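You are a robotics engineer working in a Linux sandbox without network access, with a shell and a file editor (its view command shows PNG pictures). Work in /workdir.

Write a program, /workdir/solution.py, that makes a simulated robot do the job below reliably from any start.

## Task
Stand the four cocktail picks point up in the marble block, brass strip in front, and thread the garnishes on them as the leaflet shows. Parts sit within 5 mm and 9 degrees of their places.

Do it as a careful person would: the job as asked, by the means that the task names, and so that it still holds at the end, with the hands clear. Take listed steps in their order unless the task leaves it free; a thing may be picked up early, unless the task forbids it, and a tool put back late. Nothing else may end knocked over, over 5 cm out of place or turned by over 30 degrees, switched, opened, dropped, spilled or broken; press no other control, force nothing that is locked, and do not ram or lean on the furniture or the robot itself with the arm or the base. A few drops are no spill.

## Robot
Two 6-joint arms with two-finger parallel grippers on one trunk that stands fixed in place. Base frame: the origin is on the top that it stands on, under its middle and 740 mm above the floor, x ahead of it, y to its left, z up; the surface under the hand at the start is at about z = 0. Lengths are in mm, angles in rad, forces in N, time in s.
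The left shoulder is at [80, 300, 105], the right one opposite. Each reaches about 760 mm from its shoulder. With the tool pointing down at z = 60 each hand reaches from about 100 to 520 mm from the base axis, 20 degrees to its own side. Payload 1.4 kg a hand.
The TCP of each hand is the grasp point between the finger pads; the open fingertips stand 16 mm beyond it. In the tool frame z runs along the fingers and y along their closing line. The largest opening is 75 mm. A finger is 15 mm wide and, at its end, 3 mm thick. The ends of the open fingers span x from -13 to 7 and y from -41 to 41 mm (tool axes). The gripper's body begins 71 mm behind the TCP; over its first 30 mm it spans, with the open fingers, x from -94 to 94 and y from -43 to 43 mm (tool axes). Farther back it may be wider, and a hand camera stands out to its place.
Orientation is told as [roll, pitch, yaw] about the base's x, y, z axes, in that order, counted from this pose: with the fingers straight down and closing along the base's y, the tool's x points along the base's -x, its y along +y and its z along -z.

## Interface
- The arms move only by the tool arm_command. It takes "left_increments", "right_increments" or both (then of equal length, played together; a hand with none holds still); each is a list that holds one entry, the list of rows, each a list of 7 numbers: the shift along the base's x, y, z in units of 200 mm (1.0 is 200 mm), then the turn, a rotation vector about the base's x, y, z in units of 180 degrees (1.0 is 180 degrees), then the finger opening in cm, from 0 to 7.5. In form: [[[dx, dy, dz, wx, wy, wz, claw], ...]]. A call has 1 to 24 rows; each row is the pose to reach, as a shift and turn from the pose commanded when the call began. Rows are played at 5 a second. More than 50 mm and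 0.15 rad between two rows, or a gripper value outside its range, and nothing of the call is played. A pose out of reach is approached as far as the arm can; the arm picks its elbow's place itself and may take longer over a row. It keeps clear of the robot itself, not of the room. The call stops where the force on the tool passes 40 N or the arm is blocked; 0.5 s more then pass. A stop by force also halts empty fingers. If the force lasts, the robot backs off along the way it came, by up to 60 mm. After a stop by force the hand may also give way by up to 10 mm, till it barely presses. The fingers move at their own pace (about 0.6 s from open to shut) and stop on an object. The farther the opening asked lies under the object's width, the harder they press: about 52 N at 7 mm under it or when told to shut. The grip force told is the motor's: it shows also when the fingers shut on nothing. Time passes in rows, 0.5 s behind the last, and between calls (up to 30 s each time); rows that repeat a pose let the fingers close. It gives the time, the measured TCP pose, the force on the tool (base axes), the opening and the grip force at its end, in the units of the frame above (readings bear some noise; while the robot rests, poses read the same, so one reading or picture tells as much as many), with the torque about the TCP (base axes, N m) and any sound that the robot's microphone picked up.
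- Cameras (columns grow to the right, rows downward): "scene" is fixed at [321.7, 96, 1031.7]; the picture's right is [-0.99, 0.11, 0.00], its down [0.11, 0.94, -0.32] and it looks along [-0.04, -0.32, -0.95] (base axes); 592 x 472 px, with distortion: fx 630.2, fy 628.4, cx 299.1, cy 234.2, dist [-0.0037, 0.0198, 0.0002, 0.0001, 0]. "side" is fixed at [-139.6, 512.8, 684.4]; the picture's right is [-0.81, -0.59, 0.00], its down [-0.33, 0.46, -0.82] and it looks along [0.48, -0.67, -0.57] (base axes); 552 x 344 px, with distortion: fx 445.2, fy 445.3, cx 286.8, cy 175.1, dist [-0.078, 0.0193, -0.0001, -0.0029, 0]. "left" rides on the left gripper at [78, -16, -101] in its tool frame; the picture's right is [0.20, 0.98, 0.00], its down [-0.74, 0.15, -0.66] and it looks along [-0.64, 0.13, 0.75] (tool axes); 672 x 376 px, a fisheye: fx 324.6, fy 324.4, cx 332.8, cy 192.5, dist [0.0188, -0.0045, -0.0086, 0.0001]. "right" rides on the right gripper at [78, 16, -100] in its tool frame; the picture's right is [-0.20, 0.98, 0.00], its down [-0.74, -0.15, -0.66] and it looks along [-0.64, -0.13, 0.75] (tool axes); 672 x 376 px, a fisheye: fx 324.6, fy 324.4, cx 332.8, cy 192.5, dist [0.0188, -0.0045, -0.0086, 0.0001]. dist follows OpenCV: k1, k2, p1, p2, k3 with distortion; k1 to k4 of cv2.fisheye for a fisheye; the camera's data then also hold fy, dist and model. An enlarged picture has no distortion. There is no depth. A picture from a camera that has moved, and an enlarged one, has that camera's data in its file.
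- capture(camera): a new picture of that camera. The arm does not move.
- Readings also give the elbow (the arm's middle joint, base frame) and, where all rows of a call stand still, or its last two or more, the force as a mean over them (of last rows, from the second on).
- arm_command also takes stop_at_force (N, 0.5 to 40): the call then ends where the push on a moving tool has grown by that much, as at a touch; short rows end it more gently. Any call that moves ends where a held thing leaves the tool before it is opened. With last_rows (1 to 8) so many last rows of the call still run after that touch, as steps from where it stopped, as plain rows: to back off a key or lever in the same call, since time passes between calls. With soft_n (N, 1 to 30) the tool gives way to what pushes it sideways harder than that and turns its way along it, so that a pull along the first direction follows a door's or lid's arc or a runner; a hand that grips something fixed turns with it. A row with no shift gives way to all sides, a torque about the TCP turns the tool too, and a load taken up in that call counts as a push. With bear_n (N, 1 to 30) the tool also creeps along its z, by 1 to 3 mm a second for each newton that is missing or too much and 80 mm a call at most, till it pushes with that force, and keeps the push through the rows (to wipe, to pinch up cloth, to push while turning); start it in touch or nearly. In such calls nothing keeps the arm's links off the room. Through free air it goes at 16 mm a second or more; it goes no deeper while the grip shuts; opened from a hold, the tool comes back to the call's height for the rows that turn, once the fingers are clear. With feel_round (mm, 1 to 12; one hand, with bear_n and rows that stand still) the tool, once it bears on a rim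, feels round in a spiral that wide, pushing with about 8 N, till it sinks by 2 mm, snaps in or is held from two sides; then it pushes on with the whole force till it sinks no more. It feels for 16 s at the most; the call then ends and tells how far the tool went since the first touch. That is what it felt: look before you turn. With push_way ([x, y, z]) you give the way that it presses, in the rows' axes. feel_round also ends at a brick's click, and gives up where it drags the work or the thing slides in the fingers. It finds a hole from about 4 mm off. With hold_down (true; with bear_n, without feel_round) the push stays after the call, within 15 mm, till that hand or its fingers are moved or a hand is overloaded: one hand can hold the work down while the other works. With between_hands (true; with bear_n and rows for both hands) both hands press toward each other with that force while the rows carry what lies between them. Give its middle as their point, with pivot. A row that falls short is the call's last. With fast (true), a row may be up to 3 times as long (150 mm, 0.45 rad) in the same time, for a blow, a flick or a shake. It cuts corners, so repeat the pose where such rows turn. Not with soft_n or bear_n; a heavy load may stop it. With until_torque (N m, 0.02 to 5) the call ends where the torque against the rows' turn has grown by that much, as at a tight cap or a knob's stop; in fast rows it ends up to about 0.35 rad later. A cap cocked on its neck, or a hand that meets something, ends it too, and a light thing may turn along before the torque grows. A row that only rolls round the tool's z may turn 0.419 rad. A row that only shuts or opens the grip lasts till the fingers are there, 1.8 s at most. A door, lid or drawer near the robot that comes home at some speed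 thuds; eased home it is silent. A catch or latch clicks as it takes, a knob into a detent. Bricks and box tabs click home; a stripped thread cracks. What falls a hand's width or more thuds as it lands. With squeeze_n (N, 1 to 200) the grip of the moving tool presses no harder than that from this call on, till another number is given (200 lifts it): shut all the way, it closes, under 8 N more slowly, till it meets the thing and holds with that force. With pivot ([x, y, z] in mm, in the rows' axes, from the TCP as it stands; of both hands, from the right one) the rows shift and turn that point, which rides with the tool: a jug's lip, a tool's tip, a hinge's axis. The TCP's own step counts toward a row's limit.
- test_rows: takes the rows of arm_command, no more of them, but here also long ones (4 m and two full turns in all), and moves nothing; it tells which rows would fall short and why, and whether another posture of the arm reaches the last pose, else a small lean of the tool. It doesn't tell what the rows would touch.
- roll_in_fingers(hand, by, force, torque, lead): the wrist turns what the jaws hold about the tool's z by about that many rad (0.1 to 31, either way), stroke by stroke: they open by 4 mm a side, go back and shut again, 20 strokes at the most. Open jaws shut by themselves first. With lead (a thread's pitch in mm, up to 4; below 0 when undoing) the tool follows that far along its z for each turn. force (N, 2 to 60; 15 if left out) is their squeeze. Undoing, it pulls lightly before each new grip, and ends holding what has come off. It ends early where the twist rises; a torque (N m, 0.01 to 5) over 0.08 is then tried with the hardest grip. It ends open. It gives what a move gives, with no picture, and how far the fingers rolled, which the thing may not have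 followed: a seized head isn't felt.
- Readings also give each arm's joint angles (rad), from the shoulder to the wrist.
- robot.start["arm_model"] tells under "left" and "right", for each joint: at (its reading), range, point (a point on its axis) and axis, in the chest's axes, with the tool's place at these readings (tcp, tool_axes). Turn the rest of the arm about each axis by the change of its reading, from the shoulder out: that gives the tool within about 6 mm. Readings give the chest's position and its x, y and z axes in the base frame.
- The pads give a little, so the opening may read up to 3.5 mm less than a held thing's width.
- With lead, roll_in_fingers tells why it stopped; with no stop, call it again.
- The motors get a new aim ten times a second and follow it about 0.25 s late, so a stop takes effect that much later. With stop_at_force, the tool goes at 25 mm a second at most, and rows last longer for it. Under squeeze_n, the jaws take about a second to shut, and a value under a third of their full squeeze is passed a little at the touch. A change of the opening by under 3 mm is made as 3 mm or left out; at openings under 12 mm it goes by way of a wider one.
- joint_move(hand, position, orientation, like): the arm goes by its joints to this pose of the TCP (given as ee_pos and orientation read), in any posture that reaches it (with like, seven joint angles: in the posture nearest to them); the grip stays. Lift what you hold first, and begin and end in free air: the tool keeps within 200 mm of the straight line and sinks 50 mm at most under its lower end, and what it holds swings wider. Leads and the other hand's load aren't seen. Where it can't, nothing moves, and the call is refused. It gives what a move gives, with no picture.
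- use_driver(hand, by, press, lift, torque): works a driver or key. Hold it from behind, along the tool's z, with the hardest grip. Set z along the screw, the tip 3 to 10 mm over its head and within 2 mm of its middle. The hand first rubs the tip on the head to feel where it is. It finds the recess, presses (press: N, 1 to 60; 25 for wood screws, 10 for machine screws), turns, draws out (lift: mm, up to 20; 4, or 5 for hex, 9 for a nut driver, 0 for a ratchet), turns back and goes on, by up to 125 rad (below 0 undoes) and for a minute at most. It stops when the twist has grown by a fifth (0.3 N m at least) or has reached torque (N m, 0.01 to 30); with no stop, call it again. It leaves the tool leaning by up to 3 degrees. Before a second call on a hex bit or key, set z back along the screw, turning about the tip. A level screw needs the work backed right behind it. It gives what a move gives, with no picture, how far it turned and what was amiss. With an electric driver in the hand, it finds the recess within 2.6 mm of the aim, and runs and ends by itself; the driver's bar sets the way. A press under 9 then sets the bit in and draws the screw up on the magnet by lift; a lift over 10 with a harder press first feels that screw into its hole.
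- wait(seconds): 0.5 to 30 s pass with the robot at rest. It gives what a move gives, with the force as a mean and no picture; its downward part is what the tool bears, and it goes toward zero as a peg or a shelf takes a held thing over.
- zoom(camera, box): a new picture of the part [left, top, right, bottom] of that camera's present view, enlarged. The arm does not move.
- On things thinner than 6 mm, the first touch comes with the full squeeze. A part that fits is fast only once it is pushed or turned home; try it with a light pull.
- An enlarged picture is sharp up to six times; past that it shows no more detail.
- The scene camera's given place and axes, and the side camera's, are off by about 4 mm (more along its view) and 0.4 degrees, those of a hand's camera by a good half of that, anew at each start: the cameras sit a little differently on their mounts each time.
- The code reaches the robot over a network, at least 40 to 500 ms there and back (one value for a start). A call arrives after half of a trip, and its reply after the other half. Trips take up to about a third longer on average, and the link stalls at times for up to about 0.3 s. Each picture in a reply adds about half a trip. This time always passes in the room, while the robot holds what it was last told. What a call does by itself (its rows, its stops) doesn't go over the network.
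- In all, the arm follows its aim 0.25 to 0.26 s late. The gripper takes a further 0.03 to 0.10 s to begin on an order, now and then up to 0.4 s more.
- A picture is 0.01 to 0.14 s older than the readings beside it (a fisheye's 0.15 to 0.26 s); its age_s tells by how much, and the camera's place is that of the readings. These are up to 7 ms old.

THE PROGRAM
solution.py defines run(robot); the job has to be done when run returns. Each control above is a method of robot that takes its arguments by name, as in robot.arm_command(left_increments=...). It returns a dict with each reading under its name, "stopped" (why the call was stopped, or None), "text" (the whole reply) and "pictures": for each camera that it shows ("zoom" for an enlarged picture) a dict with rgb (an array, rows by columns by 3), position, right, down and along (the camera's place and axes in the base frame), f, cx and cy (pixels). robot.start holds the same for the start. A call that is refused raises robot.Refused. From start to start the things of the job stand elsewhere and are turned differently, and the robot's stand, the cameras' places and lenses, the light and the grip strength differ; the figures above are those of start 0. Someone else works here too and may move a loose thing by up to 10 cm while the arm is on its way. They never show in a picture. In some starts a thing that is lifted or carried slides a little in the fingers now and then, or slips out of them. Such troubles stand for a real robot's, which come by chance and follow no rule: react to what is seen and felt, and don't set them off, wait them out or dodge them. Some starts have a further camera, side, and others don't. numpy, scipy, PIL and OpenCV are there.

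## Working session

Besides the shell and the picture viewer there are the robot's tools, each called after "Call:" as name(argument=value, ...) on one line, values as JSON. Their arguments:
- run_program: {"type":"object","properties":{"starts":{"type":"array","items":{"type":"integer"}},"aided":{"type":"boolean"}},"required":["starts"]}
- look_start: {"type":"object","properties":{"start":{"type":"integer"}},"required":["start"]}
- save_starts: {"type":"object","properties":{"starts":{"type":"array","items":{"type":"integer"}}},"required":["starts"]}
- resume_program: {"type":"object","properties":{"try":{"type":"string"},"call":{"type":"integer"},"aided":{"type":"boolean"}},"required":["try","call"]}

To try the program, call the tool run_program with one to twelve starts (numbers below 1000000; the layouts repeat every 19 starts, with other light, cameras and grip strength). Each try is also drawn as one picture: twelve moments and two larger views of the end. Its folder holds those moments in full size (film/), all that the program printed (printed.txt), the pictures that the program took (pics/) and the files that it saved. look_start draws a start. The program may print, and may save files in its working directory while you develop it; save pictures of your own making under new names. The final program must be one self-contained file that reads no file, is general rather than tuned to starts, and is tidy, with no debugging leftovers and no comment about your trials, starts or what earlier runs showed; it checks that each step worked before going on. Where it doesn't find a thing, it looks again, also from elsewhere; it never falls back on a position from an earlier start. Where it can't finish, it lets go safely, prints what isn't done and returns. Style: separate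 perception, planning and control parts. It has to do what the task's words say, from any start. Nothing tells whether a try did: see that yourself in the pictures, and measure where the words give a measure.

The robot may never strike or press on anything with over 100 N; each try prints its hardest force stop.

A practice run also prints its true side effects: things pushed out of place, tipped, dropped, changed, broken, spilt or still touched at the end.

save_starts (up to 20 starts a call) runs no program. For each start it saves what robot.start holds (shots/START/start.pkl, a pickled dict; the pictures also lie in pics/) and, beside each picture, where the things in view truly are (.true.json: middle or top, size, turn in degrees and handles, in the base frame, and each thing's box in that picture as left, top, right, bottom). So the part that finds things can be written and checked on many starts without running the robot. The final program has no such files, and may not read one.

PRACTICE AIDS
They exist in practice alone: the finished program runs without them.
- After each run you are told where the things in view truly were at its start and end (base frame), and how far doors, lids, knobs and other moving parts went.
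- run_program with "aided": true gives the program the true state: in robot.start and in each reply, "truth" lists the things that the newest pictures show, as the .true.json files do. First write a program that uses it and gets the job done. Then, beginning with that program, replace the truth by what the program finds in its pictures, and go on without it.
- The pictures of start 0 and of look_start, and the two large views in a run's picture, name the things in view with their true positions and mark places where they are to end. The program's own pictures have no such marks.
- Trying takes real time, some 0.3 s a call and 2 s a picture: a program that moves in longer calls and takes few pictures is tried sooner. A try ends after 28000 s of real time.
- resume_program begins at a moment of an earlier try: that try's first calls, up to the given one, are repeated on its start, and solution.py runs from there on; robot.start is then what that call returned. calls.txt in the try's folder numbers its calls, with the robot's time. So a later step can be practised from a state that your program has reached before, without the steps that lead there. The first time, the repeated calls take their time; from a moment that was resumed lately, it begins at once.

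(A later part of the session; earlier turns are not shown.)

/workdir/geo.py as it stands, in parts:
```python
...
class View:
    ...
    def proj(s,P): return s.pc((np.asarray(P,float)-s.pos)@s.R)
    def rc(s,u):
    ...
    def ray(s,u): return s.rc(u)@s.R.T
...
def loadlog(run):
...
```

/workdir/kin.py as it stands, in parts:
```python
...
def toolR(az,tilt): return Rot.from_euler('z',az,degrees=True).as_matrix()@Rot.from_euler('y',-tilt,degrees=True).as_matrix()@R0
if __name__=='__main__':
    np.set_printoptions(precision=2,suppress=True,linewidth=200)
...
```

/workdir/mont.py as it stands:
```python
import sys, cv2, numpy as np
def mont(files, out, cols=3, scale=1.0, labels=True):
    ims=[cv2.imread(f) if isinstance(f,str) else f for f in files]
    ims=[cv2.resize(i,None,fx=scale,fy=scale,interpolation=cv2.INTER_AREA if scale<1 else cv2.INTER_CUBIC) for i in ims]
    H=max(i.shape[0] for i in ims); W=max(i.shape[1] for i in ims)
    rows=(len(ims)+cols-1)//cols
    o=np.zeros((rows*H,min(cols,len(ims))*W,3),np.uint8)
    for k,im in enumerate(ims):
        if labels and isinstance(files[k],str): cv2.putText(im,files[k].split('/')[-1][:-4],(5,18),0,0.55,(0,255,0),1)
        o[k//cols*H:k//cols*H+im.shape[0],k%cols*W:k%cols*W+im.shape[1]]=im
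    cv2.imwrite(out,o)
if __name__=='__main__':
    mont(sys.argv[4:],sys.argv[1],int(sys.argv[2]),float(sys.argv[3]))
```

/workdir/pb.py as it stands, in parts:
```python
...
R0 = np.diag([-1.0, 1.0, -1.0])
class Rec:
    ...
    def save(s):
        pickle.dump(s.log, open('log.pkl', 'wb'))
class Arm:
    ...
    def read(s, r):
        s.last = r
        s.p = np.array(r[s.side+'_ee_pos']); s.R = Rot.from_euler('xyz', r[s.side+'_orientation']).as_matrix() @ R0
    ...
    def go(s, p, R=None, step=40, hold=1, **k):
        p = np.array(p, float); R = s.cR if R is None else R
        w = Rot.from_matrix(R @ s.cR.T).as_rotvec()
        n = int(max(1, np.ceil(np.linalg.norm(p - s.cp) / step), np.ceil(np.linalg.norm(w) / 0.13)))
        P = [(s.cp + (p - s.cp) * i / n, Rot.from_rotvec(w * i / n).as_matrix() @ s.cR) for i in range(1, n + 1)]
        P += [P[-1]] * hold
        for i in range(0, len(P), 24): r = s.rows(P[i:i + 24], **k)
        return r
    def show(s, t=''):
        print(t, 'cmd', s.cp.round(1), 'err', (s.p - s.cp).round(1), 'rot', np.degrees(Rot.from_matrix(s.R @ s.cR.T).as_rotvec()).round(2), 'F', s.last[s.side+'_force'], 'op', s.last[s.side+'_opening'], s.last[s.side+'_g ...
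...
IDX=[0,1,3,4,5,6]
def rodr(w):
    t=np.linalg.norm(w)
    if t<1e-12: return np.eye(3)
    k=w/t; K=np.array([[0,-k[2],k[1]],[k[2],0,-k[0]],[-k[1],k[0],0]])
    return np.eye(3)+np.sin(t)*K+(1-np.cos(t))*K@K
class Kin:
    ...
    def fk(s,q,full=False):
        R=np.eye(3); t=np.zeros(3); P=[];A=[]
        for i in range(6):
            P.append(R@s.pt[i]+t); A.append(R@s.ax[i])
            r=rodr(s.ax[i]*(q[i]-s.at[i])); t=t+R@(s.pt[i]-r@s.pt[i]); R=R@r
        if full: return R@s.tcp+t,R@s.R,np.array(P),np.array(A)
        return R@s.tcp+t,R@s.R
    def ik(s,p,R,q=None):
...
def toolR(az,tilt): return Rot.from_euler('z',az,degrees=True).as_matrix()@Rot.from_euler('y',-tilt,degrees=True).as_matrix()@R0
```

View /workdir/v/a.png

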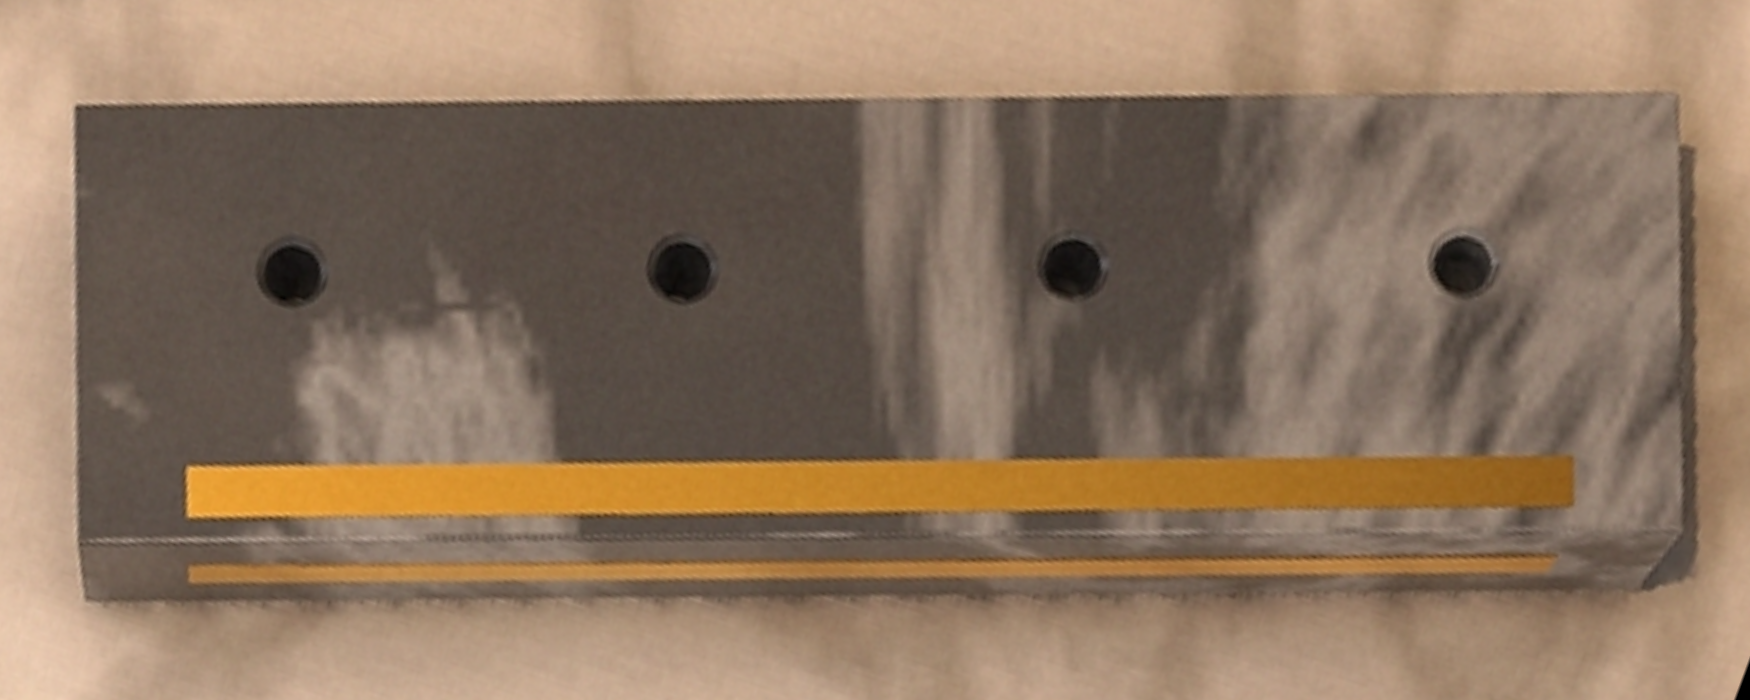

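```bash
cd /workdir && cat > ba.py <<'EOF'
from geo import *
import sys, scipy.sparse as sp
from scipy.sparse.linalg import spsolve
def grip_mask(views):
    g=np.max([cv2.GaussianBlur(v.bgr,(0,0),1).max(2) for v in views],0)
    m=(g<150).astype(np.uint8); return 1-cv2.dilate(m,np.ones((13,13),np.uint8))
def feats(v,mask):
    g=cv2.cvtColor(v.bgr,cv2.COLOR_BGR2GRAY)
    kp,d=cv2.SIFT_create(3000,contrastThreshold=0.02,enable_precise_upscale=True).detectAndCompute(g,mask)
    d=np.sqrt(d/d.sum(1,keepdims=True))
    return np.array([k.pt for k in kp]),d
def skew(v):
    z=np.zeros(v.shape[:-1]); x,y,w=v[...,0],v[...,1],v[...,2]
    return np.stack([np.stack([z,-w,y],-1),np.stack([w,z,-x],-1),np.stack([-y,x,z],-1)],-2)
def tri(P,D):
    A=np.eye(3)-D[:,:,None]*D[:,None,:]; return np.linalg.solve(A.sum(0)+1e-9*np.eye(3),np.einsum('nij,nj->i',A,P))
def tracks(V,F,thr):
    par={}
    def find(a):
        while par.setdefault(a,a)!=a: a=par[a]
        return a
    for i in range(len(V)):
        for j in range(i):
            S=F[i][1]@F[j][1].T; o=np.argsort(-S,1)[:,:2]; k=np.arange(len(S))
            d=np.sqrt(np.maximum(2-2*S[k[:,None],o],0)); ok=(d[:,0]<0.75*d[:,1])&(S.argmax(0)[o[:,0]]==k)
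            a,b=k[ok],o[ok,0]
            if len(a)<12: continue
            ra,rb=V[i].ray(F[i][0][a]),V[j].ray(F[j][0][b]); t=V[i].pos-V[j].pos
            n=np.cross(t,rb); n/=np.linalg.norm(n,axis=1)[:,None]; g=np.abs((n*ra).sum(1))<thr
            for x,y in zip(a[g],b[g]): par[find((i,x))]=find((j,y))
    G={}
    for a in list(par): G.setdefault(find(a),[]).append(a)
    T=[]
    for g in G.values():
        vs=[a[0] for a in g]
        if len(set(vs))<len(vs) or len(vs)<3: continue
        D=np.array([V[i].ray(F[i][0][k]) for i,k in g]); P=np.array([V[i].pos for i in vs])
        if (D@D.T).min()>0.99: continue
        X=tri(P,D); r=(X-P); dd=np.linalg.norm(r,axis=1)
        if ((r*D).sum(1)/dd).min()<np.cos(2*thr) or dd.min()<50: continue
        T.append((X,[(i,F[i][0][k]) for i,k in g]))
    return T
def ba(V,T,fixed=[],iters=12,wp=0.02):
    nV=len(V); X=np.array([t[0] for t in T+fixed]); X0=X.copy()
    vi=np.array([i for t in T+fixed for i,_ in t[1]]); pi=np.array([k for k,t in enumerate(T+fixed) for _ in t[1]])
    d=np.array([V[i].rc(u) for t in T+fixed for i,u in t[1]])
    for it in range(iters):
        R=np.array([v.R for v in V])[vi]; P=np.array([v.pos for v in V])[vi]
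        dw=np.einsum('nij,nj->ni',R,d); r=X[pi]-P; L=np.linalg.norm(r,axis=1)[:,None]; u=r/L
        e=(u-dw)*325; en=np.linalg.norm(e,axis=1); c=max(0.5,2*np.median(en)); w=1/np.sqrt(1+(en/c)**2)
        Jx=(np.eye(3)-u[:,:,None]*u[:,None,:])/L[:,:,None]*325; J=np.concatenate([-Jx,skew(dw)*325,Jx],2)*w[:,None,None]
        cols=np.concatenate([vi[:,None]*6+np.arange(6),nV*6+pi[:,None]*3+np.arange(3)],1)
        rows=np.arange(len(e)*3).reshape(-1,3)
        A=sp.csr_matrix((J.ravel(),(np.repeat(rows,9).ravel(),np.repeat(cols[:,None,:],3,1).ravel())),shape=(len(e)*3,nV*6+len(X)*3))
        pw=np.r_[np.tile([wp]*3+[wp*10]*3,nV),np.full(len(T)*3,1e-3),np.full(len(fixed)*3,3.)]
        pe=np.r_[np.zeros(nV*6+len(T)*3),(X-X0)[len(T):].ravel()]
        s=-spsolve((A.T@A+sp.diags(pw**2)).tocsc(),A.T@(e*w[:,None]).ravel()+pw**2*pe)
        for i,v in enumerate(V): v.pos=v.pos+s[i*6:i*6+3]; v.R=rodr(s[i*6+3:i*6+6])@v.R
        X=X+s[nV*6:].reshape(-1,3)
    print('ba',len(X),len(e),'median',np.median(en), 'ctrl',np.median(en[pi>=len(T)]) if fixed else 0,np.bincount(vi))
    if fixed: print((X-X0)[len(T):].T)
    return [(x,t[1]) for x,t in zip(X,T)]
def blobs(v):
    f=cv2.GaussianBlur(v.bgr,(0,0),0.7).astype(float)+4; b,g,r=f[...,0],f[...,1],f[...,2]; out={}
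    for n,m in (('red cherry',(r/g>1.55)&(b/g>0.8)),('green olive',(g/b>1.6)&(r/g<1.2))):
        cs,_=cv2.findContours(cv2.morphologyEx(m.astype(np.uint8),cv2.MORPH_CLOSE,np.ones((3,3))),0,1); o=[]
        for c in cs:
            h=cv2.convexHull(c); M=cv2.moments(h)
            if M['m00']<100 or c[:,0,1].min()<2: continue
            (x,y),(a,bb),_=cv2.fitEllipse(c)
            if min(a,bb)/max(a,bb)<0.7 or abs(M['m00']/(np.pi*a*bb/4)-1)>0.08: continue
            o.append((M['m10']/M['m00'],M['m01']/M['m00'],np.sqrt(M['m00']/np.pi)))
        out[n]=np.array(o).reshape(-1,3)
    return out
def solve(run):
    L,V=loadlog(run); V=[v for v in V if v.kind=='right']; K=Kin(L[0][2])
    for v in V: v.pos0=v.pos.copy(); v.R0=v.R.copy()
    m=grip_mask(V); F=[feats(v,m) for v in V]
    T=ba(V,tracks(V,F,0.07)); T=ba(V,tracks(V,F,0.006))
    B=[blobs(v) for v in V]
    for gate in (30,4):
        C=[]
        for t in L[0][2]['truth']:
            if t['name'] in B[0]:
                X=np.array(t['centre'])-[0,0,0.3]; o=[]
                for i,v in enumerate(V):
                    b=B[i][t['name']]
                    if not len(b): continue
                    d=np.linalg.norm(b[:,:2]-v.proj(X),axis=1); k=d.argmin()
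                    if d[k]<gate and abs(b[k,2]/(11*325/np.linalg.norm(X-v.pos))-1)<0.25: o.append((i,b[k,:2]))
                if len(o)>1: C.append((X,o))
        T=ba(V,T,C)
    return L,V,K,T
if __name__=='__main__':
    L,V,K,T=solve(sys.argv[1]); out=[]
    for v in V:
        dR=v.R@v.R0.T; tp=v.pos+dR@(v.tp-v.pos0); tR=dR@v.tR
        q=np.array(v.read['right_joint angles'])[IDX]; q0,_=K.ik(v.tp,v.tR,q); q1,_=K.ik(tp,tR,q)
        print(v.tp.round(0),'dp',(tp-v.tp).round(1),'dptool',((tp-v.tp)@v.tR).round(1),'rtool',np.degrees(Rot.from_matrix(dR).as_rotvec()@v.tR),'dq',np.degrees(q1-q0))
        out.append((q0,v.tp,v.tR,v.pos0,v.R0,v.pos,v.R))
    pickle.dump(out,open(f'runs/{sys.argv[1]}/ba.pkl','wb'))
EOF
python3 ba.py 005_start13; python3 ba.py 005_start0
```

```text
ba 1079 5060 median 0.21423431805946902 ctrl 0 [ 67 300 356 284 291 241 225 253 274 312 308 220 250 264 240 276 230 189 171 119 190]
ba 1225 6057 median 0.19468750304709023 ctrl 0 [ 93 383 434 367 343 313 259 327 312 348 328 282 296 287 262 327 267 227 208 161 233]
ba 1229 6081 median 0.1950814564860107 ctrl 0.4987722525581216 [ 93 383 434 367 343 313 259 327 312 349 330 284 297 290 265 329 269 231 210 162 234]
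[[ 0.04 -0.   -0.04  0.01]
 [ 0.12 -0.07  0.04 -0.09]
 [-0.   -0.06  0.03  0.03]]
ba 1229 6081 median 0.19529347475571146 ctrl 0.4937753419783234 [ 93 383 434 367 343 313 259 327 312 349 330 284 297 290 265 329 269 231 210 162 234]
[[ 0.04 -0.01 -0.04  0.01]
 [ 0.11 -0.07  0.04 -0.09]
 [-0.   -0.06  0.03  0.03]]
[ 396. -295.  122.] dp [ 7.5 -0.6 -7.8] dptool [-7.7 -0.7  7.6] rtool [ 0.3   0.35 -1.37] dq [ 0.18  2.11 -1.27 -0.5   0.29 -1.19]
[363. -98. 169.] dp [ 6.4  1.3 -4. ] dptool [-4.1  1.3  6.4] rtool [ 0.19  0.36 -0.89] dq [-0.39  1.68 -1.15 -0.2  -0.18 -1.17]
[365. -29. 155.] dp [ 5.6  2.6 -3.9] dptool [-3.3  0.6  6.5] rtool [ 0.17  0.31 -0.76] dq [-0.22  1.64 -1.26 -0.06 -0.06 -0.88]
[383.  -6. 155.] dp [ 3.4  4.4 -4.2] dptool [-1.8  2.1  6.4] rtool [ 0.01  0.29 -0.94] dq [ 0.2   1.52 -1.09 -0.12  0.07 -0.74]
[384.  -5.  96.] dp [ 4.2  1.8 -4.4] dptool [-1.2  0.2  6.3] rtool [ 0.09  0.38 -0.83] dq [-0.2   1.43 -1.   -0.07 -0.15 -0.91]
[383. -92.  89.] dp [ 3.4  2.6 -4. ] dptool [-0.5  2.5  5.3] rtool [ 0.03  0.33 -1.18] dq [ 0.03  1.42 -0.82 -0.27 -0.13 -1.04]
[ 388. -174.   90.] dp [ 4.   1.4 -3.9] dptool [-1.5  1.4  5.4] rtool [ 0.18  0.32 -1.14] dq [ 0.1   1.46 -0.73 -0.35  0.11 -0.97]
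[ 381. -177.  143.] dp [ 5.3  1.6 -3.5] dptool [-2.9  1.6  5.6] rtool [ 0.19  0.39 -1.16] dq [ 0.02  1.63 -0.97 -0.22  0.05 -1.05]
[292. -74. 170.] dp [ 7.1  2.  -4.5] dptool [-6.1  2.   5.7] rtool [ 0.25  0.05 -0.86] dq [-0.41  1.6  -0.95 -0.5   0.09 -1.24]
[254. -73. 169.] dp [ 6.   3.9 -3.9] dptool [-6.6  0.5  4.9] rtool [ 0.06  0.11 -0.85] dq [-0.22  1.58 -0.95 -0.51 -0.01 -1.06]
[232. -56. 170.] dp [ 4.3  5.5 -3.3] dptool [-6.4 -0.9  4.2] rtool [-0.09 -0.07 -0.81] dq [-0.02  1.38 -0.88 -0.56 -0.1  -0.83]
[213. -34. 170.] dp [ 1.9  6.4 -2.6] dptool [-5.9 -1.8  3.5] rtool [-0.12 -0.22 -0.79] dq [ 0.22  1.17 -0.8  -0.52 -0.18 -0.57]
[ 210. -101.  170.] dp [ 0.6  6.5 -1.2] dptool [-6.2 -0.6  2.3] rtool [-0.16 -0.19 -1.13] dq [ 0.7   1.   -0.67 -0.46 -0.14 -0.43]
[209. -72. 169.] dp [ 5.   3.5 -2.9] dptool [-4.6  3.4  3.6] rtool [ 0.01  0.15 -1.2 ] dq [-0.33  1.39 -0.77 -0.55 -0.14 -1.52]
[192. -72. 149.] dp [ 5.8  2.7 -3.4] dptool [-5.3  2.7  4.1] rtool [ 0.1   0.16 -0.9 ] dq [-0.63  1.39 -0.62 -0.65 -0.11 -1.52]
[209. -72. 150.] dp [ 4.5  1.1 -3.6] dptool [-2.8  3.2  4. ] rtool [ 0.12  0.15 -1.22] dq [-0.64  1.02 -0.21 -0.76 -0.14 -1.85]
[211. -72. 110.] dp [ 3.3  3.5 -0.9] dptool [-3.5  1.4  3.1] rtool [-0.04  0.08 -0.75] dq [-0.22  1.17 -0.65 -0.51 -0.17 -0.94]
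[212. -70.  73.] dp [ 2.5  3.2 -0.8] dptool [-2.8  1.5  2.6] rtool [-0.09  0.08 -0.76] dq [-0.12  1.09 -0.63 -0.45 -0.17 -0.86]
[211. -71.  70.] dp [ 0.5  4.5 -0.8] dptool [-3.2  1.9  2.7] rtool [-0.12 -0.03 -0.94] dq [ 0.61  0.99 -0.51 -0.51  0.18 -0.41]
[210.  -6.  69.] dp [ 1.4  4.1 -1.3] dptool [-3.   0.9  3.3] rtool [-0.15  0.01 -0.75] dq [ 0.15  1.04 -0.67 -0.36 -0.08 -0.62]
[ 232. -138.   72.] dp [ 2.8  2.2 -1. ] dptool [-1.9  2.2  2.3] rtool [-0.12  0.19 -1.13] dq [-0.23  1.07 -0.5  -0.62 -0.3  -1.35]
ba 939 4319 median 0.21374330727101595 ctrl 0 [ 87 245 305 273 263 178 187 217 242 262 264 237 249 206 191 199 184 147 149  95 139]
ba 995 4943 median 0.19003412472949452 ctrl 0 [114 297 362 332 311 222 251 255 253 301 284 267 284 218 191 230 194 169 160 104 144]
ba 1000 4975 median 0.19036934406352968 ctrl 0.37633721291427147 [114 297 362 332 311 222 251 255 254 302 287 269 287 221 195 233 197 172 163 105 146]
[[-0.11 -0.02  0.08  0.01  0.03]
 [ 0.05 -0.04 -0.02  0.04 -0.04]
 [-0.06 -0.04  0.02  0.03  0.05]]
ba 1000 4975 median 0.19004124411906406 ctrl 0.36446710604002497 [114 297 362 332 311 222 251 255 254 302 287 269 287 221 195 233 197 172 163 105 146]
[[-0.11 -0.02  0.09  0.01  0.03]
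 [ 0.05 -0.03 -0.02  0.04 -0.04]
 [-0.06 -0.04  0.02  0.02  0.05]]
[ 398. -296.  119.] dp [-0.2  1.1 -1.5] dptool [0.1 1.1 1.5] rtool [1.23 2.5  6.08] dq [-0.04  2.52 -2.84  2.87  1.12  6.04]
[ 449. -146.  170.] dp [-0.7 -0.8 -7.2] dptool [ 3.7 -0.8  6.2] rtool [1.95 2.4  5.31] dq [-0.3   2.23 -2.07  2.8   0.72  5.53]
[451. -80. 153.] dp [-0.4 -5.2 -9.2] dptool [ 6.4 -4.8  6.9] rtool [1.68 2.9  5.81] dq [-0.84  2.05 -1.7   2.78  0.62  5.41]
[469. -61. 155.] dp [ -0.9  -5.7 -10.5] dptool [ 9.  -4.5  6.5] rtool [1.28 3.12 6.  ] dq [-0.82  1.99 -1.63  2.82  0.62  5.39]
[471. -58.  98.] dp [ -0.9  -6.2 -10.6] dptool [ 8.6 -5.6  6.9] rtool [1.56 2.92 5.71] dq [-0.92  1.82 -1.34  2.63  0.41  5.3 ]
[ 470. -145.   86.] dp [-1.9 -1.9 -9.7] dptool [ 7.1 -1.8  7. ] rtool [1.8  2.54 5.07] dq [-0.43  1.94 -1.35  2.43  0.51  5.39]
[ 472. -229.   86.] dp [-2.6 -1.3 -8.3] dptool [ 6.4 -1.3  6. ] rtool [1.68 2.7  5.58] dq [-0.33  1.99 -1.52  2.52  0.89  5.61]
[ 469. -229.  140.] dp [-1.9 -0.7 -8.5] dptool [ 5.8 -0.7  6.6] rtool [1.7  2.67 5.63] dq [-0.26  2.04 -1.49  2.41  0.94  5.72]
[ 367. -129.  170.] dp [ 1.5 -3.3 -3.7] dptool [-0.8 -3.3  3.9] rtool [2.32 2.07 5.84] dq [-0.77  2.3  -2.27  2.86  0.85  5.36]
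[ 332. -127.  168.] dp [ 0.6 -5.5 -3.3] dptool [ 2.6 -5.1  3. ] rtool [1.31 2.89 6.2 ] dq [-1.13  2.16 -1.82  2.64  0.9   5.12]
[ 311. -106.  168.] dp [ 0.3 -8.6 -2.2] dptool [ 7.4 -4.6  1.2] rtool [0.01 3.18 6.29] dq [-1.44  2.06 -1.85  2.87  0.85  4.75]
[292. -86. 168.] dp [  1.7 -10.9  -1.9] dptool [11.1 -1.8  0.4] rtool [-1.25  2.91  6.46] dq [-1.65  2.13 -1.95  2.98  0.87  4.55]
[ 290. -156.  170.] dp [-0.7 -9.1 -1.1] dptool [ 9.2  0.7 -0.5] rtool [-1.71  2.67  6.25] dq [-1.35  2.32 -1.97  2.83  0.98  4.51]
[ 287. -126.  170.] dp [ 2.  -3.1 -2.3] dptool [-1.7 -3.1  2.5] rtool [2.34 1.84 5.81] dq [-0.97  1.96 -1.57  2.42  0.67  5.08]
[ 269. -125.  148.] dp [ 2.4 -4.2 -2.3] dptool [-2.1 -4.2  2.6] rtool [2.44 1.83 5.91] dq [-1.23  1.89 -1.37  2.34  0.64  4.93]
[ 287. -125.  150.] dp [ 3.2 -2.2 -3. ] dptool [-3.4 -0.3  3.5] rtool [2.77 0.4  5.53] dq [-0.6   1.88 -1.35  2.11  0.75  5.26]
[ 291. -128.  110.] dp [-0.7 -6.9 -5.8] dptool [ 6.4 -5.7  3.1] rtool [1.45 2.86 5.86] dq [-1.62  1.57 -0.73  2.11  0.16  4.68]
[ 291. -126.   74.] dp [-1.  -7.5 -5.9] dptool [ 7.  -6.1  2.8] rtool [1.48 2.77 5.85] dq [-1.67  1.46 -0.64  2.06  0.15  4.63]
[ 288. -126.   68.] dp [-3.2 -8.5 -5.5] dptool [10.5 -1.5  0.3] rtool [-0.1   3.21  6.45] dq [-1.48  1.81 -1.1   2.68  0.42  4.42]
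[286. -60.  68.] dp [ -1.3 -10.8  -6.6] dptool [11.9 -4.2  0.8] rtool [0.32 3.19 6.45] dq [-1.72  1.35 -0.71  2.65  0.17  4.49]
[ 312. -193.   71.] dp [-1.7 -3.1 -5.6] dptool [ 4.3 -3.2  4. ] rtool [1.87 2.23 5.14] dq [-0.96  1.71 -0.7   1.69  0.27  4.9 ]
```

```bash
cd /workdir && cat > t2.py <<'EOF'
from geo import *
import sys
def grav(K,q):
    p,R,P,A=K.fk(q,True)
    coms=[(1,(P[1]+P[2])/2,1.2),(2,(P[2]+P[3])/2,0.9),(3,(P[3]+P[4])/2,0.45),(4,P[5],0.35),(5,p-R[:,2]*95,0.7)]
    t=np.zeros(6)
    for l,c,m in coms:
        for j in range(l+1): t[j]+=A[j]@np.cross(c-P[j],[0,0,-9.81*m])/1000
    return t
for run in sys.argv[1:]:
    L=pickle.load(open(f'runs/{run}/log.pkl','rb')); K=Kin(L[0][2]); D=pickle.load(open(f'runs/{run}/ba.pkl','rb'))
    G=np.array([grav(K,d[0]) for d in D]); Q=np.array([d[0] for d in D]); qm=Q.mean(0)
    def res(x,ret=False):
        o=[];dqs=[]
        for (q,tp,tR,p0,R0_,p,R),g in zip(D,G):
            qq=q+x[:6]*0.05+x[12:18]*g*0.01+x[18:24]*(q-qm)*0.01
            a,B=K.fk(qq); cp=(p0-tp)@tR+x[6:9]*2.5; cR=rodr(x[9:12]*0.005)@tR.T@R0_
            W=rodr(x[24:27]*0.003); a=W@(a-[250,-100,0])+[250,-100,0]+x[27:30]*0.5; B=W@B
            Bt=R@cR.T; at=p-Bt@cp
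            o.append(np.r_[at-a,np.degrees(Rot.from_matrix(Bt@B.T).as_rotvec())*5])
            if ret: dqs.append(np.degrees(K.ik(at,Bt,qq)[0]-K.ik(a,B,qq)[0]))
        if ret: return np.array(o),np.array(dqs)
        return np.r_[np.ravel(o)/0.5,x]
    x=least_squares(res,np.zeros(30)).x; o,dq=res(x,True)
    print('off',np.degrees(x[:6]*.05),'cam',x[6:9]*2.5,np.degrees(x[9:12]*.005),'\ncomp deg/Nm',np.degrees(x[12:18]*.01),'gain',x[18:24])
    print(np.c_[o[:,:3],o[:,3:]/5,dq,np.sign(np.diff(Q[:,0],prepend=0)),np.sign(np.diff(Q[:,4],prepend=0))]); print(o.std(0),dq.std(0))
EOF
python3 t2.py 005_start13 005_start0
```

```text
off [ 0.23  0.38 -0.19 -0.99  0.2  -1.  ] cam [-3.24  1.24  0.25] [ 0.13 -0.03 -0.05] 
comp deg/Nm [0.   0.06 0.06 0.38 0.49 0.05] gain [-0.21  0.23  0.49  0.6  -0.16 -0.08]
[[ 0.73 -0.94 -0.09 -0.1   0.03  0.22 -0.07  0.21 -0.29  0.11  0.1  -0.29  1.    1.  ]
 [ 0.52 -0.83 -0.15  0.01  0.05 -0.15 -0.17  0.02  0.    0.01 -0.05 -0.    1.    1.  ]
 [ 0.7  -0.72  0.2   0.01 -0.02 -0.21 -0.13  0.   -0.05  0.04  0.04  0.07  1.   -1.  ]
 [-0.92  0.82  0.07  0.01 -0.05  0.07  0.19 -0.06  0.08 -0.05  0.09  0.08 -1.   -1.  ]
 [ 0.75 -1.01  0.2   0.02  0.03 -0.09 -0.19 -0.04  0.    0.03 -0.09 -0.07  1.    1.  ]
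 [-0.36  0.92 -0.23 -0.02 -0.01  0.2   0.15  0.04  0.01 -0.07 -0.   -0.06 -1.    1.  ]
 [-0.1   0.24 -0.18 -0.1  -0.01  0.07  0.09  0.03  0.01 -0.01  0.1  -0.02 -1.   -1.  ]
 [-0.01  0.21 -0.01 -0.11  0.05  0.08  0.07  0.09 -0.11  0.1   0.07 -0.05 -1.   -1.  ]
 [ 0.62 -0.58 -0.35 -0.07 -0.14 -0.22 -0.08 -0.06  0.15 -0.13  0.16  0.12  1.   -1.  ]
 [ 0.46 -0.58 -0.21 -0.05 -0.02 -0.17 -0.11 -0.01  0.06 -0.02  0.06  0.05  1.   -1.  ]
 [ 0.47 -0.56  0.19  0.03 -0.02 -0.16 -0.14 -0.07  0.04 -0.   -0.    0.02  1.   -1.  ]
 [ 0.17 -0.27  0.64  0.04  0.02 -0.14 -0.07 -0.03 -0.12  0.12 -0.03  0.07  1.   -1.  ]
 [-1.19  0.56  1.04 -0.03  0.04  0.2   0.28  0.03 -0.27  0.28 -0.01  0.08 -1.   -1.  ]
 [-0.91  0.63 -0.1   0.04  0.04  0.15  0.2  -0.01  0.04 -0.03 -0.05  0.05 -1.    1.  ]
 [ 0.3  -0.06 -0.62 -0.04  0.05 -0.15 -0.08  0.06  0.08 -0.07 -0.02  0.07  1.    1.  ]
 [-0.8   0.34 -0.66  0.07  0.    0.12  0.15 -0.1   0.25 -0.2  -0.04  0.04 -1.    1.  ]
 [ 0.15  0.   -0.13  0.05 -0.01 -0.09 -0.03 -0.01  0.04 -0.06  0.01  0.07  1.    1.  ]
 [-0.06  0.11  0.06  0.07  0.02 -0.05  0.   -0.02  0.01 -0.02 -0.02  0.07  1.    1.  ]
 [-1.    0.61  0.09 -0.02  0.01  0.15  0.26 -0.   -0.03  0.04  0.06  0.09 -1.   -1.  ]
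 [-0.07 -0.13  0.21  0.03  0.1   0.01 -0.06 -0.03 -0.02  0.07 -0.13 -0.01  1.    1.  ]
 [-0.49  0.66 -0.07  0.02 -0.01  0.22  0.19 -0.    0.02 -0.06 -0.02 -0.04 -1.    1.  ]]
[0.61 0.6  0.37 0.27 0.24 0.76] [0.15 0.06 0.12 0.1  0.07 0.09]
off [-0.94  0.77 -0.22  1.28  0.96  5.81] cam [ 1.84 -0.55 -2.01] [-0.11  0.24  0.08] 
comp deg/Nm [ 0.    0.03  0.02  0.73  0.28 -0.01] gain [-1.06 -0.12  0.39  0.95 -0.55 -0.  ]
[[ 0.61  0.73  0.06  0.02 -0.14 -0.33  0.05  0.01 -0.07 -0.08 -0.04  0.38  1.    1.  ]
 [-0.45  1.68  0.35  0.   -0.04  0.13  0.25  0.04 -0.14  0.08  0.05  0.1   1.    1.  ]
 [ 0.31 -0.53  0.12 -0.06  0.03 -0.17 -0.06  0.07 -0.14  0.14  0.08  0.08  1.   -1.  ]
 [ 0.04 -0.21  0.44 -0.03 -0.03 -0.12  0.   -0.01 -0.08  0.09  0.1   0.08  1.   -1.  ]
 [ 0.42 -0.72  0.31 -0.02  0.08 -0.04 -0.12  0.06 -0.19  0.2  -0.06 -0.05  1.    1.  ]
 [-0.26  1.38 -0.24 -0.03  0.11  0.21  0.17  0.15 -0.18  0.14 -0.04 -0.03 -1.    1.  ]
 [ 0.05 -0.05 -0.06 -0.03  0.02 -0.16  0.02  0.04 -0.06  0.06  0.1   0.15 -1.   -1.  ]
 [-0.14  0.18 -0.54 -0.01 -0.07 -0.21  0.06 -0.08  0.24 -0.21  0.14  0.23  1.    1.  ]
 [ 0.37 -0.55  0.26 -0.1   0.01 -0.11 -0.07  0.09 -0.19  0.16  0.09  0.03  1.   -1.  ]
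 [ 0.55 -0.85 -0.59 -0.11  0.   -0.19 -0.14  0.04  0.09 -0.07  0.1   0.04  1.   -1.  ]
 [ 0.18 -0.98  0.22 -0.06  0.03 -0.05 -0.14 -0.04  0.01  0.09  0.02 -0.09  1.   -1.  ]
 [ 0.17 -0.48  0.32 -0.01  0.04 -0.01 -0.09  0.01 -0.08  0.12 -0.02 -0.08  1.   -1.  ]
 [-0.46  0.86  0.35  0.07  0.01  0.2   0.17 -0.   -0.08  0.06 -0.06 -0.03 -1.   -1.  ]
 [-0.01  0.15  0.01  0.02  0.03  0.05  0.01  0.03 -0.03  0.01 -0.04 -0.04  1.    1.  ]
 [ 0.36 -0.63 -0.25 -0.03  0.12 -0.03 -0.17  0.08 -0.02  0.04 -0.05 -0.13  1.    1.  ]
 [-0.57  0.79 -0.34  0.02 -0.05  0.21  0.2  -0.06  0.14 -0.14  0.01 -0.01 -1.    1.  ]
 [ 0.54 -0.49 -0.22  0.03 -0.04 -0.01 -0.16 -0.02  0.08 -0.13 -0.07 -0.14  1.   -1.  ]
 [ 0.75 -0.66 -0.08  0.02 -0.09 -0.01 -0.2  -0.03  0.07 -0.15 -0.05 -0.19  1.   -1.  ]
 [-0.32  0.58  0.27  0.01 -0.01  0.22  0.13  0.   -0.06  0.06 -0.04 -0.09 -1.   -1.  ]
 [-0.43 -0.81  0.11  0.    0.07  0.15 -0.1  -0.14  0.1   0.12 -0.15 -0.21  1.    1.  ]
 [ 0.3   0.71 -0.54  0.07 -0.06  0.24  0.06  0.07  0.1  -0.29 -0.11 -0.15 -1.    1.  ]]
[0.39 0.76 0.32 0.23 0.32 0.81] [0.13 0.06 0.12 0.13 0.08 0.14]
```

```bash
cd /workdir && ls . runs && cat pb.py > solution.py; cat >> solution.py <<'EOF'
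def run(robot):
    np.set_printoptions(precision=2,suppress=True,linewidth=200)
    rb = Rec(robot); a = Arm(rb); K=Kin(robot.start); D=[]
    def pix(cam,P):
        p=robot.start['pictures'][cam]; X=np.array([p['right'],p['down'],p['along']])@(np.array(P)-p['position'])
        return X[:2]/X[2]*p['f']+[p['cx'],p['cy']]
    def zo(cam,P,w):
        u=pix(cam,P); rb.zoom(camera=cam,box=[int(u[0]-w),int(u[1]-w*0.6),int(u[0]+w),int(u[1]+w*0.6)])
    try:
        a.go(a.cp+[0,0,25]); a.go([397,-295,185], toolR(0,22))
        a.go([300,-150,170],toolR(0,15))
        rb.tag='picks'
        zo('side',[330,-325,64],46); zo('side',[200,-50,15],46); zo('side',[230,30,15],46)
        a.go([280,-100,120],toolR(0,0),hold=2)
        rb.tag='grip'
        zo('side',a.p+[0,0,60],110); zo('side',a.p+[0,0,20],50)
        for c in (7.5,5,2.5,0):
            a.claw=c; a.go(a.cp,hold=5); rb.capture(camera='right'); rb.zoom(camera='right',box=[200,40,470,310])
        rb.zoom(camera='right',box=[280,90,392,202])
        a.go([280,-100,120],toolR(90,0),hold=2)
        zo('side',a.p+[0,0,60],110); zo('side',a.p+[0,0,20],50)
        a.claw=7.5; a.go(a.cp,hold=5)
        zo('side',a.p+[0,0,60],110); zo('side',a.p+[0,0,20],50)
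        rb.tag='parts'
        for p,az in (([190,-110,60],45),([200,-10,60],45),([170,10,60],60),([230,-170,60],20),([185,-195,60],60)):
            a.go(p,toolR(az,25),hold=2); rb.capture(camera='right'); rb.zoom(camera='right',box=[236,0,436,200])
        rb.tag='pick'
        a.go([290,-150,100],toolR(0,25)); a.go([310,-270,70],toolR(-75,25),hold=2); rb.capture(camera='right'); rb.zoom(camera='right',box=[186,20,486,320])
    finally:
        rb.save()
EOF
```

```text
.:
ba.py
geo.py
kin.py
mont.py
pb.py
pics
probe_base.py
runs
shots
solution.py
start0
t1.py
t2.py
v

runs:
002_start13
003_start13
004_start13
005_start0
005_start13
```

Call:
run_program(starts=[13], aided=true)

```text
start 13: the program ran to its end; ended at 48 s after 47 calls; force stops 0; side effects: none; picture: runs/006_start13/film.png
truly, at the start (base frame, mm): marble pick block middle [384.0, -96.0, 17.0], turned -92.0 degrees; steel cocktail pick middle [272.0, -316.0, 64.0], turned -102.0 degrees; red cherry middle [201.0, -127.0, 14.0], turned -95.0 degrees; orange wheel middle [253.0, -179.0, 8.0], turned -95.0 degrees; red cherry middle [210.0, -17.0, 14.0], turned -95.0 degrees; steel cocktail pick middle [316.0, -325.0, 64.0], turned -102.0 degrees; candied ginger middle [188.0, -183.0, 11.0], turned -95.0 degrees; lime wheel middle [148.0, -67.0, 8.0], turned -95.0 degrees; red cherry middle [138.0, -178.0, 14.0], turned -95.0 degrees; steel cocktail pick middle [360.0, -335.0, 64.0], turned -102.0 degrees; green olive middle [158.0, 45.0, 16.0], turned -95.0 degrees; pearl onion middle [211.0, -72.0, 13.0], turned -95.0 degrees; green olive middle [265.0, -107.0, 16.0], turned -95.0 degrees; steel cocktail pick middle [404.0, -344.0, 64.0], turned -102.0 degrees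; pineapple cube middle [207.0, 40.0, 13.0], turned -95.0 degrees; orange wheel middle [271.0, 26.0, 8.0], turned -95.0 degrees
truly, at the end (base frame, mm): marble pick block middle [384.0, -96.0, 17.0], turned -92.0 degrees; steel cocktail pick middle [272.0, -316.0, 64.0], turned -102.0 degrees; red cherry middle [201.0, -127.0, 14.0], turned -95.0 degrees; orange wheel middle [253.0, -179.0, 8.0], turned -95.0 degrees; red cherry middle [210.0, -17.0, 14.0], turned -95.0 degrees; steel cocktail pick middle [316.0, -325.0, 64.0], turned -102.0 degrees; candied ginger middle [188.0, -183.0, 11.0], turned -95.0 degrees; lime wheel middle [148.0, -67.0, 8.0], turned -95.0 degrees; red cherry middle [138.0, -178.0, 14.0], turned -95.0 degrees; steel cocktail pick middle [360.0, -335.0, 64.0], turned -102.0 degrees; green olive middle [158.0, 45.0, 16.0], turned -95.0 degrees; pearl onion middle [211.0, -72.0, 13.0], turned -95.0 degrees; green olive middle [265.0, -107.0, 16.0], turned -95.0 degrees; steel cocktail pick middle [404.0, -344.0, 64.0], turned -102.0 degrees; pineapple cube middle [207.0, 40.0, 13.0], turned -95.0 degrees; orange wheel middle [271.0, 26.0, 8.0], turned -95.0 degrees
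```

```bash
cd /workdir && cat > show.py <<'EOF'
import sys,re
from geo import *
from mont import mont
# usage: show.py run out cols scale regex(tag/cam/kind) [slice]
L,V=loadlog(sys.argv[1]); ims=[]
V=[v for v in V if re.search(sys.argv[5],f'{v.tag}/{v.cam}/{v.kind}/{v.i}')]
if len(sys.argv)>6: V=eval('V['+sys.argv[6]+']')
for v in V:
    im=v.bgr[::-1,::-1].copy() if v.cam in('right','left') else v.bgr.copy()
    cv2.putText(im,f'{v.i} {v.tag}',(5,22),0,0.7,(0,255,0),2); ims.append(im)
mont(ims,sys.argv[2],int(sys.argv[3]),float(sys.argv[4])); print(len(ims))
EOF
python3 show.py 006_start13 v/a.png 3 1.1 '/side/zoom'; python3 show.py 006_start13 v/b.png 4 0.68 '/right/zoom'
```

```text
9
11
```

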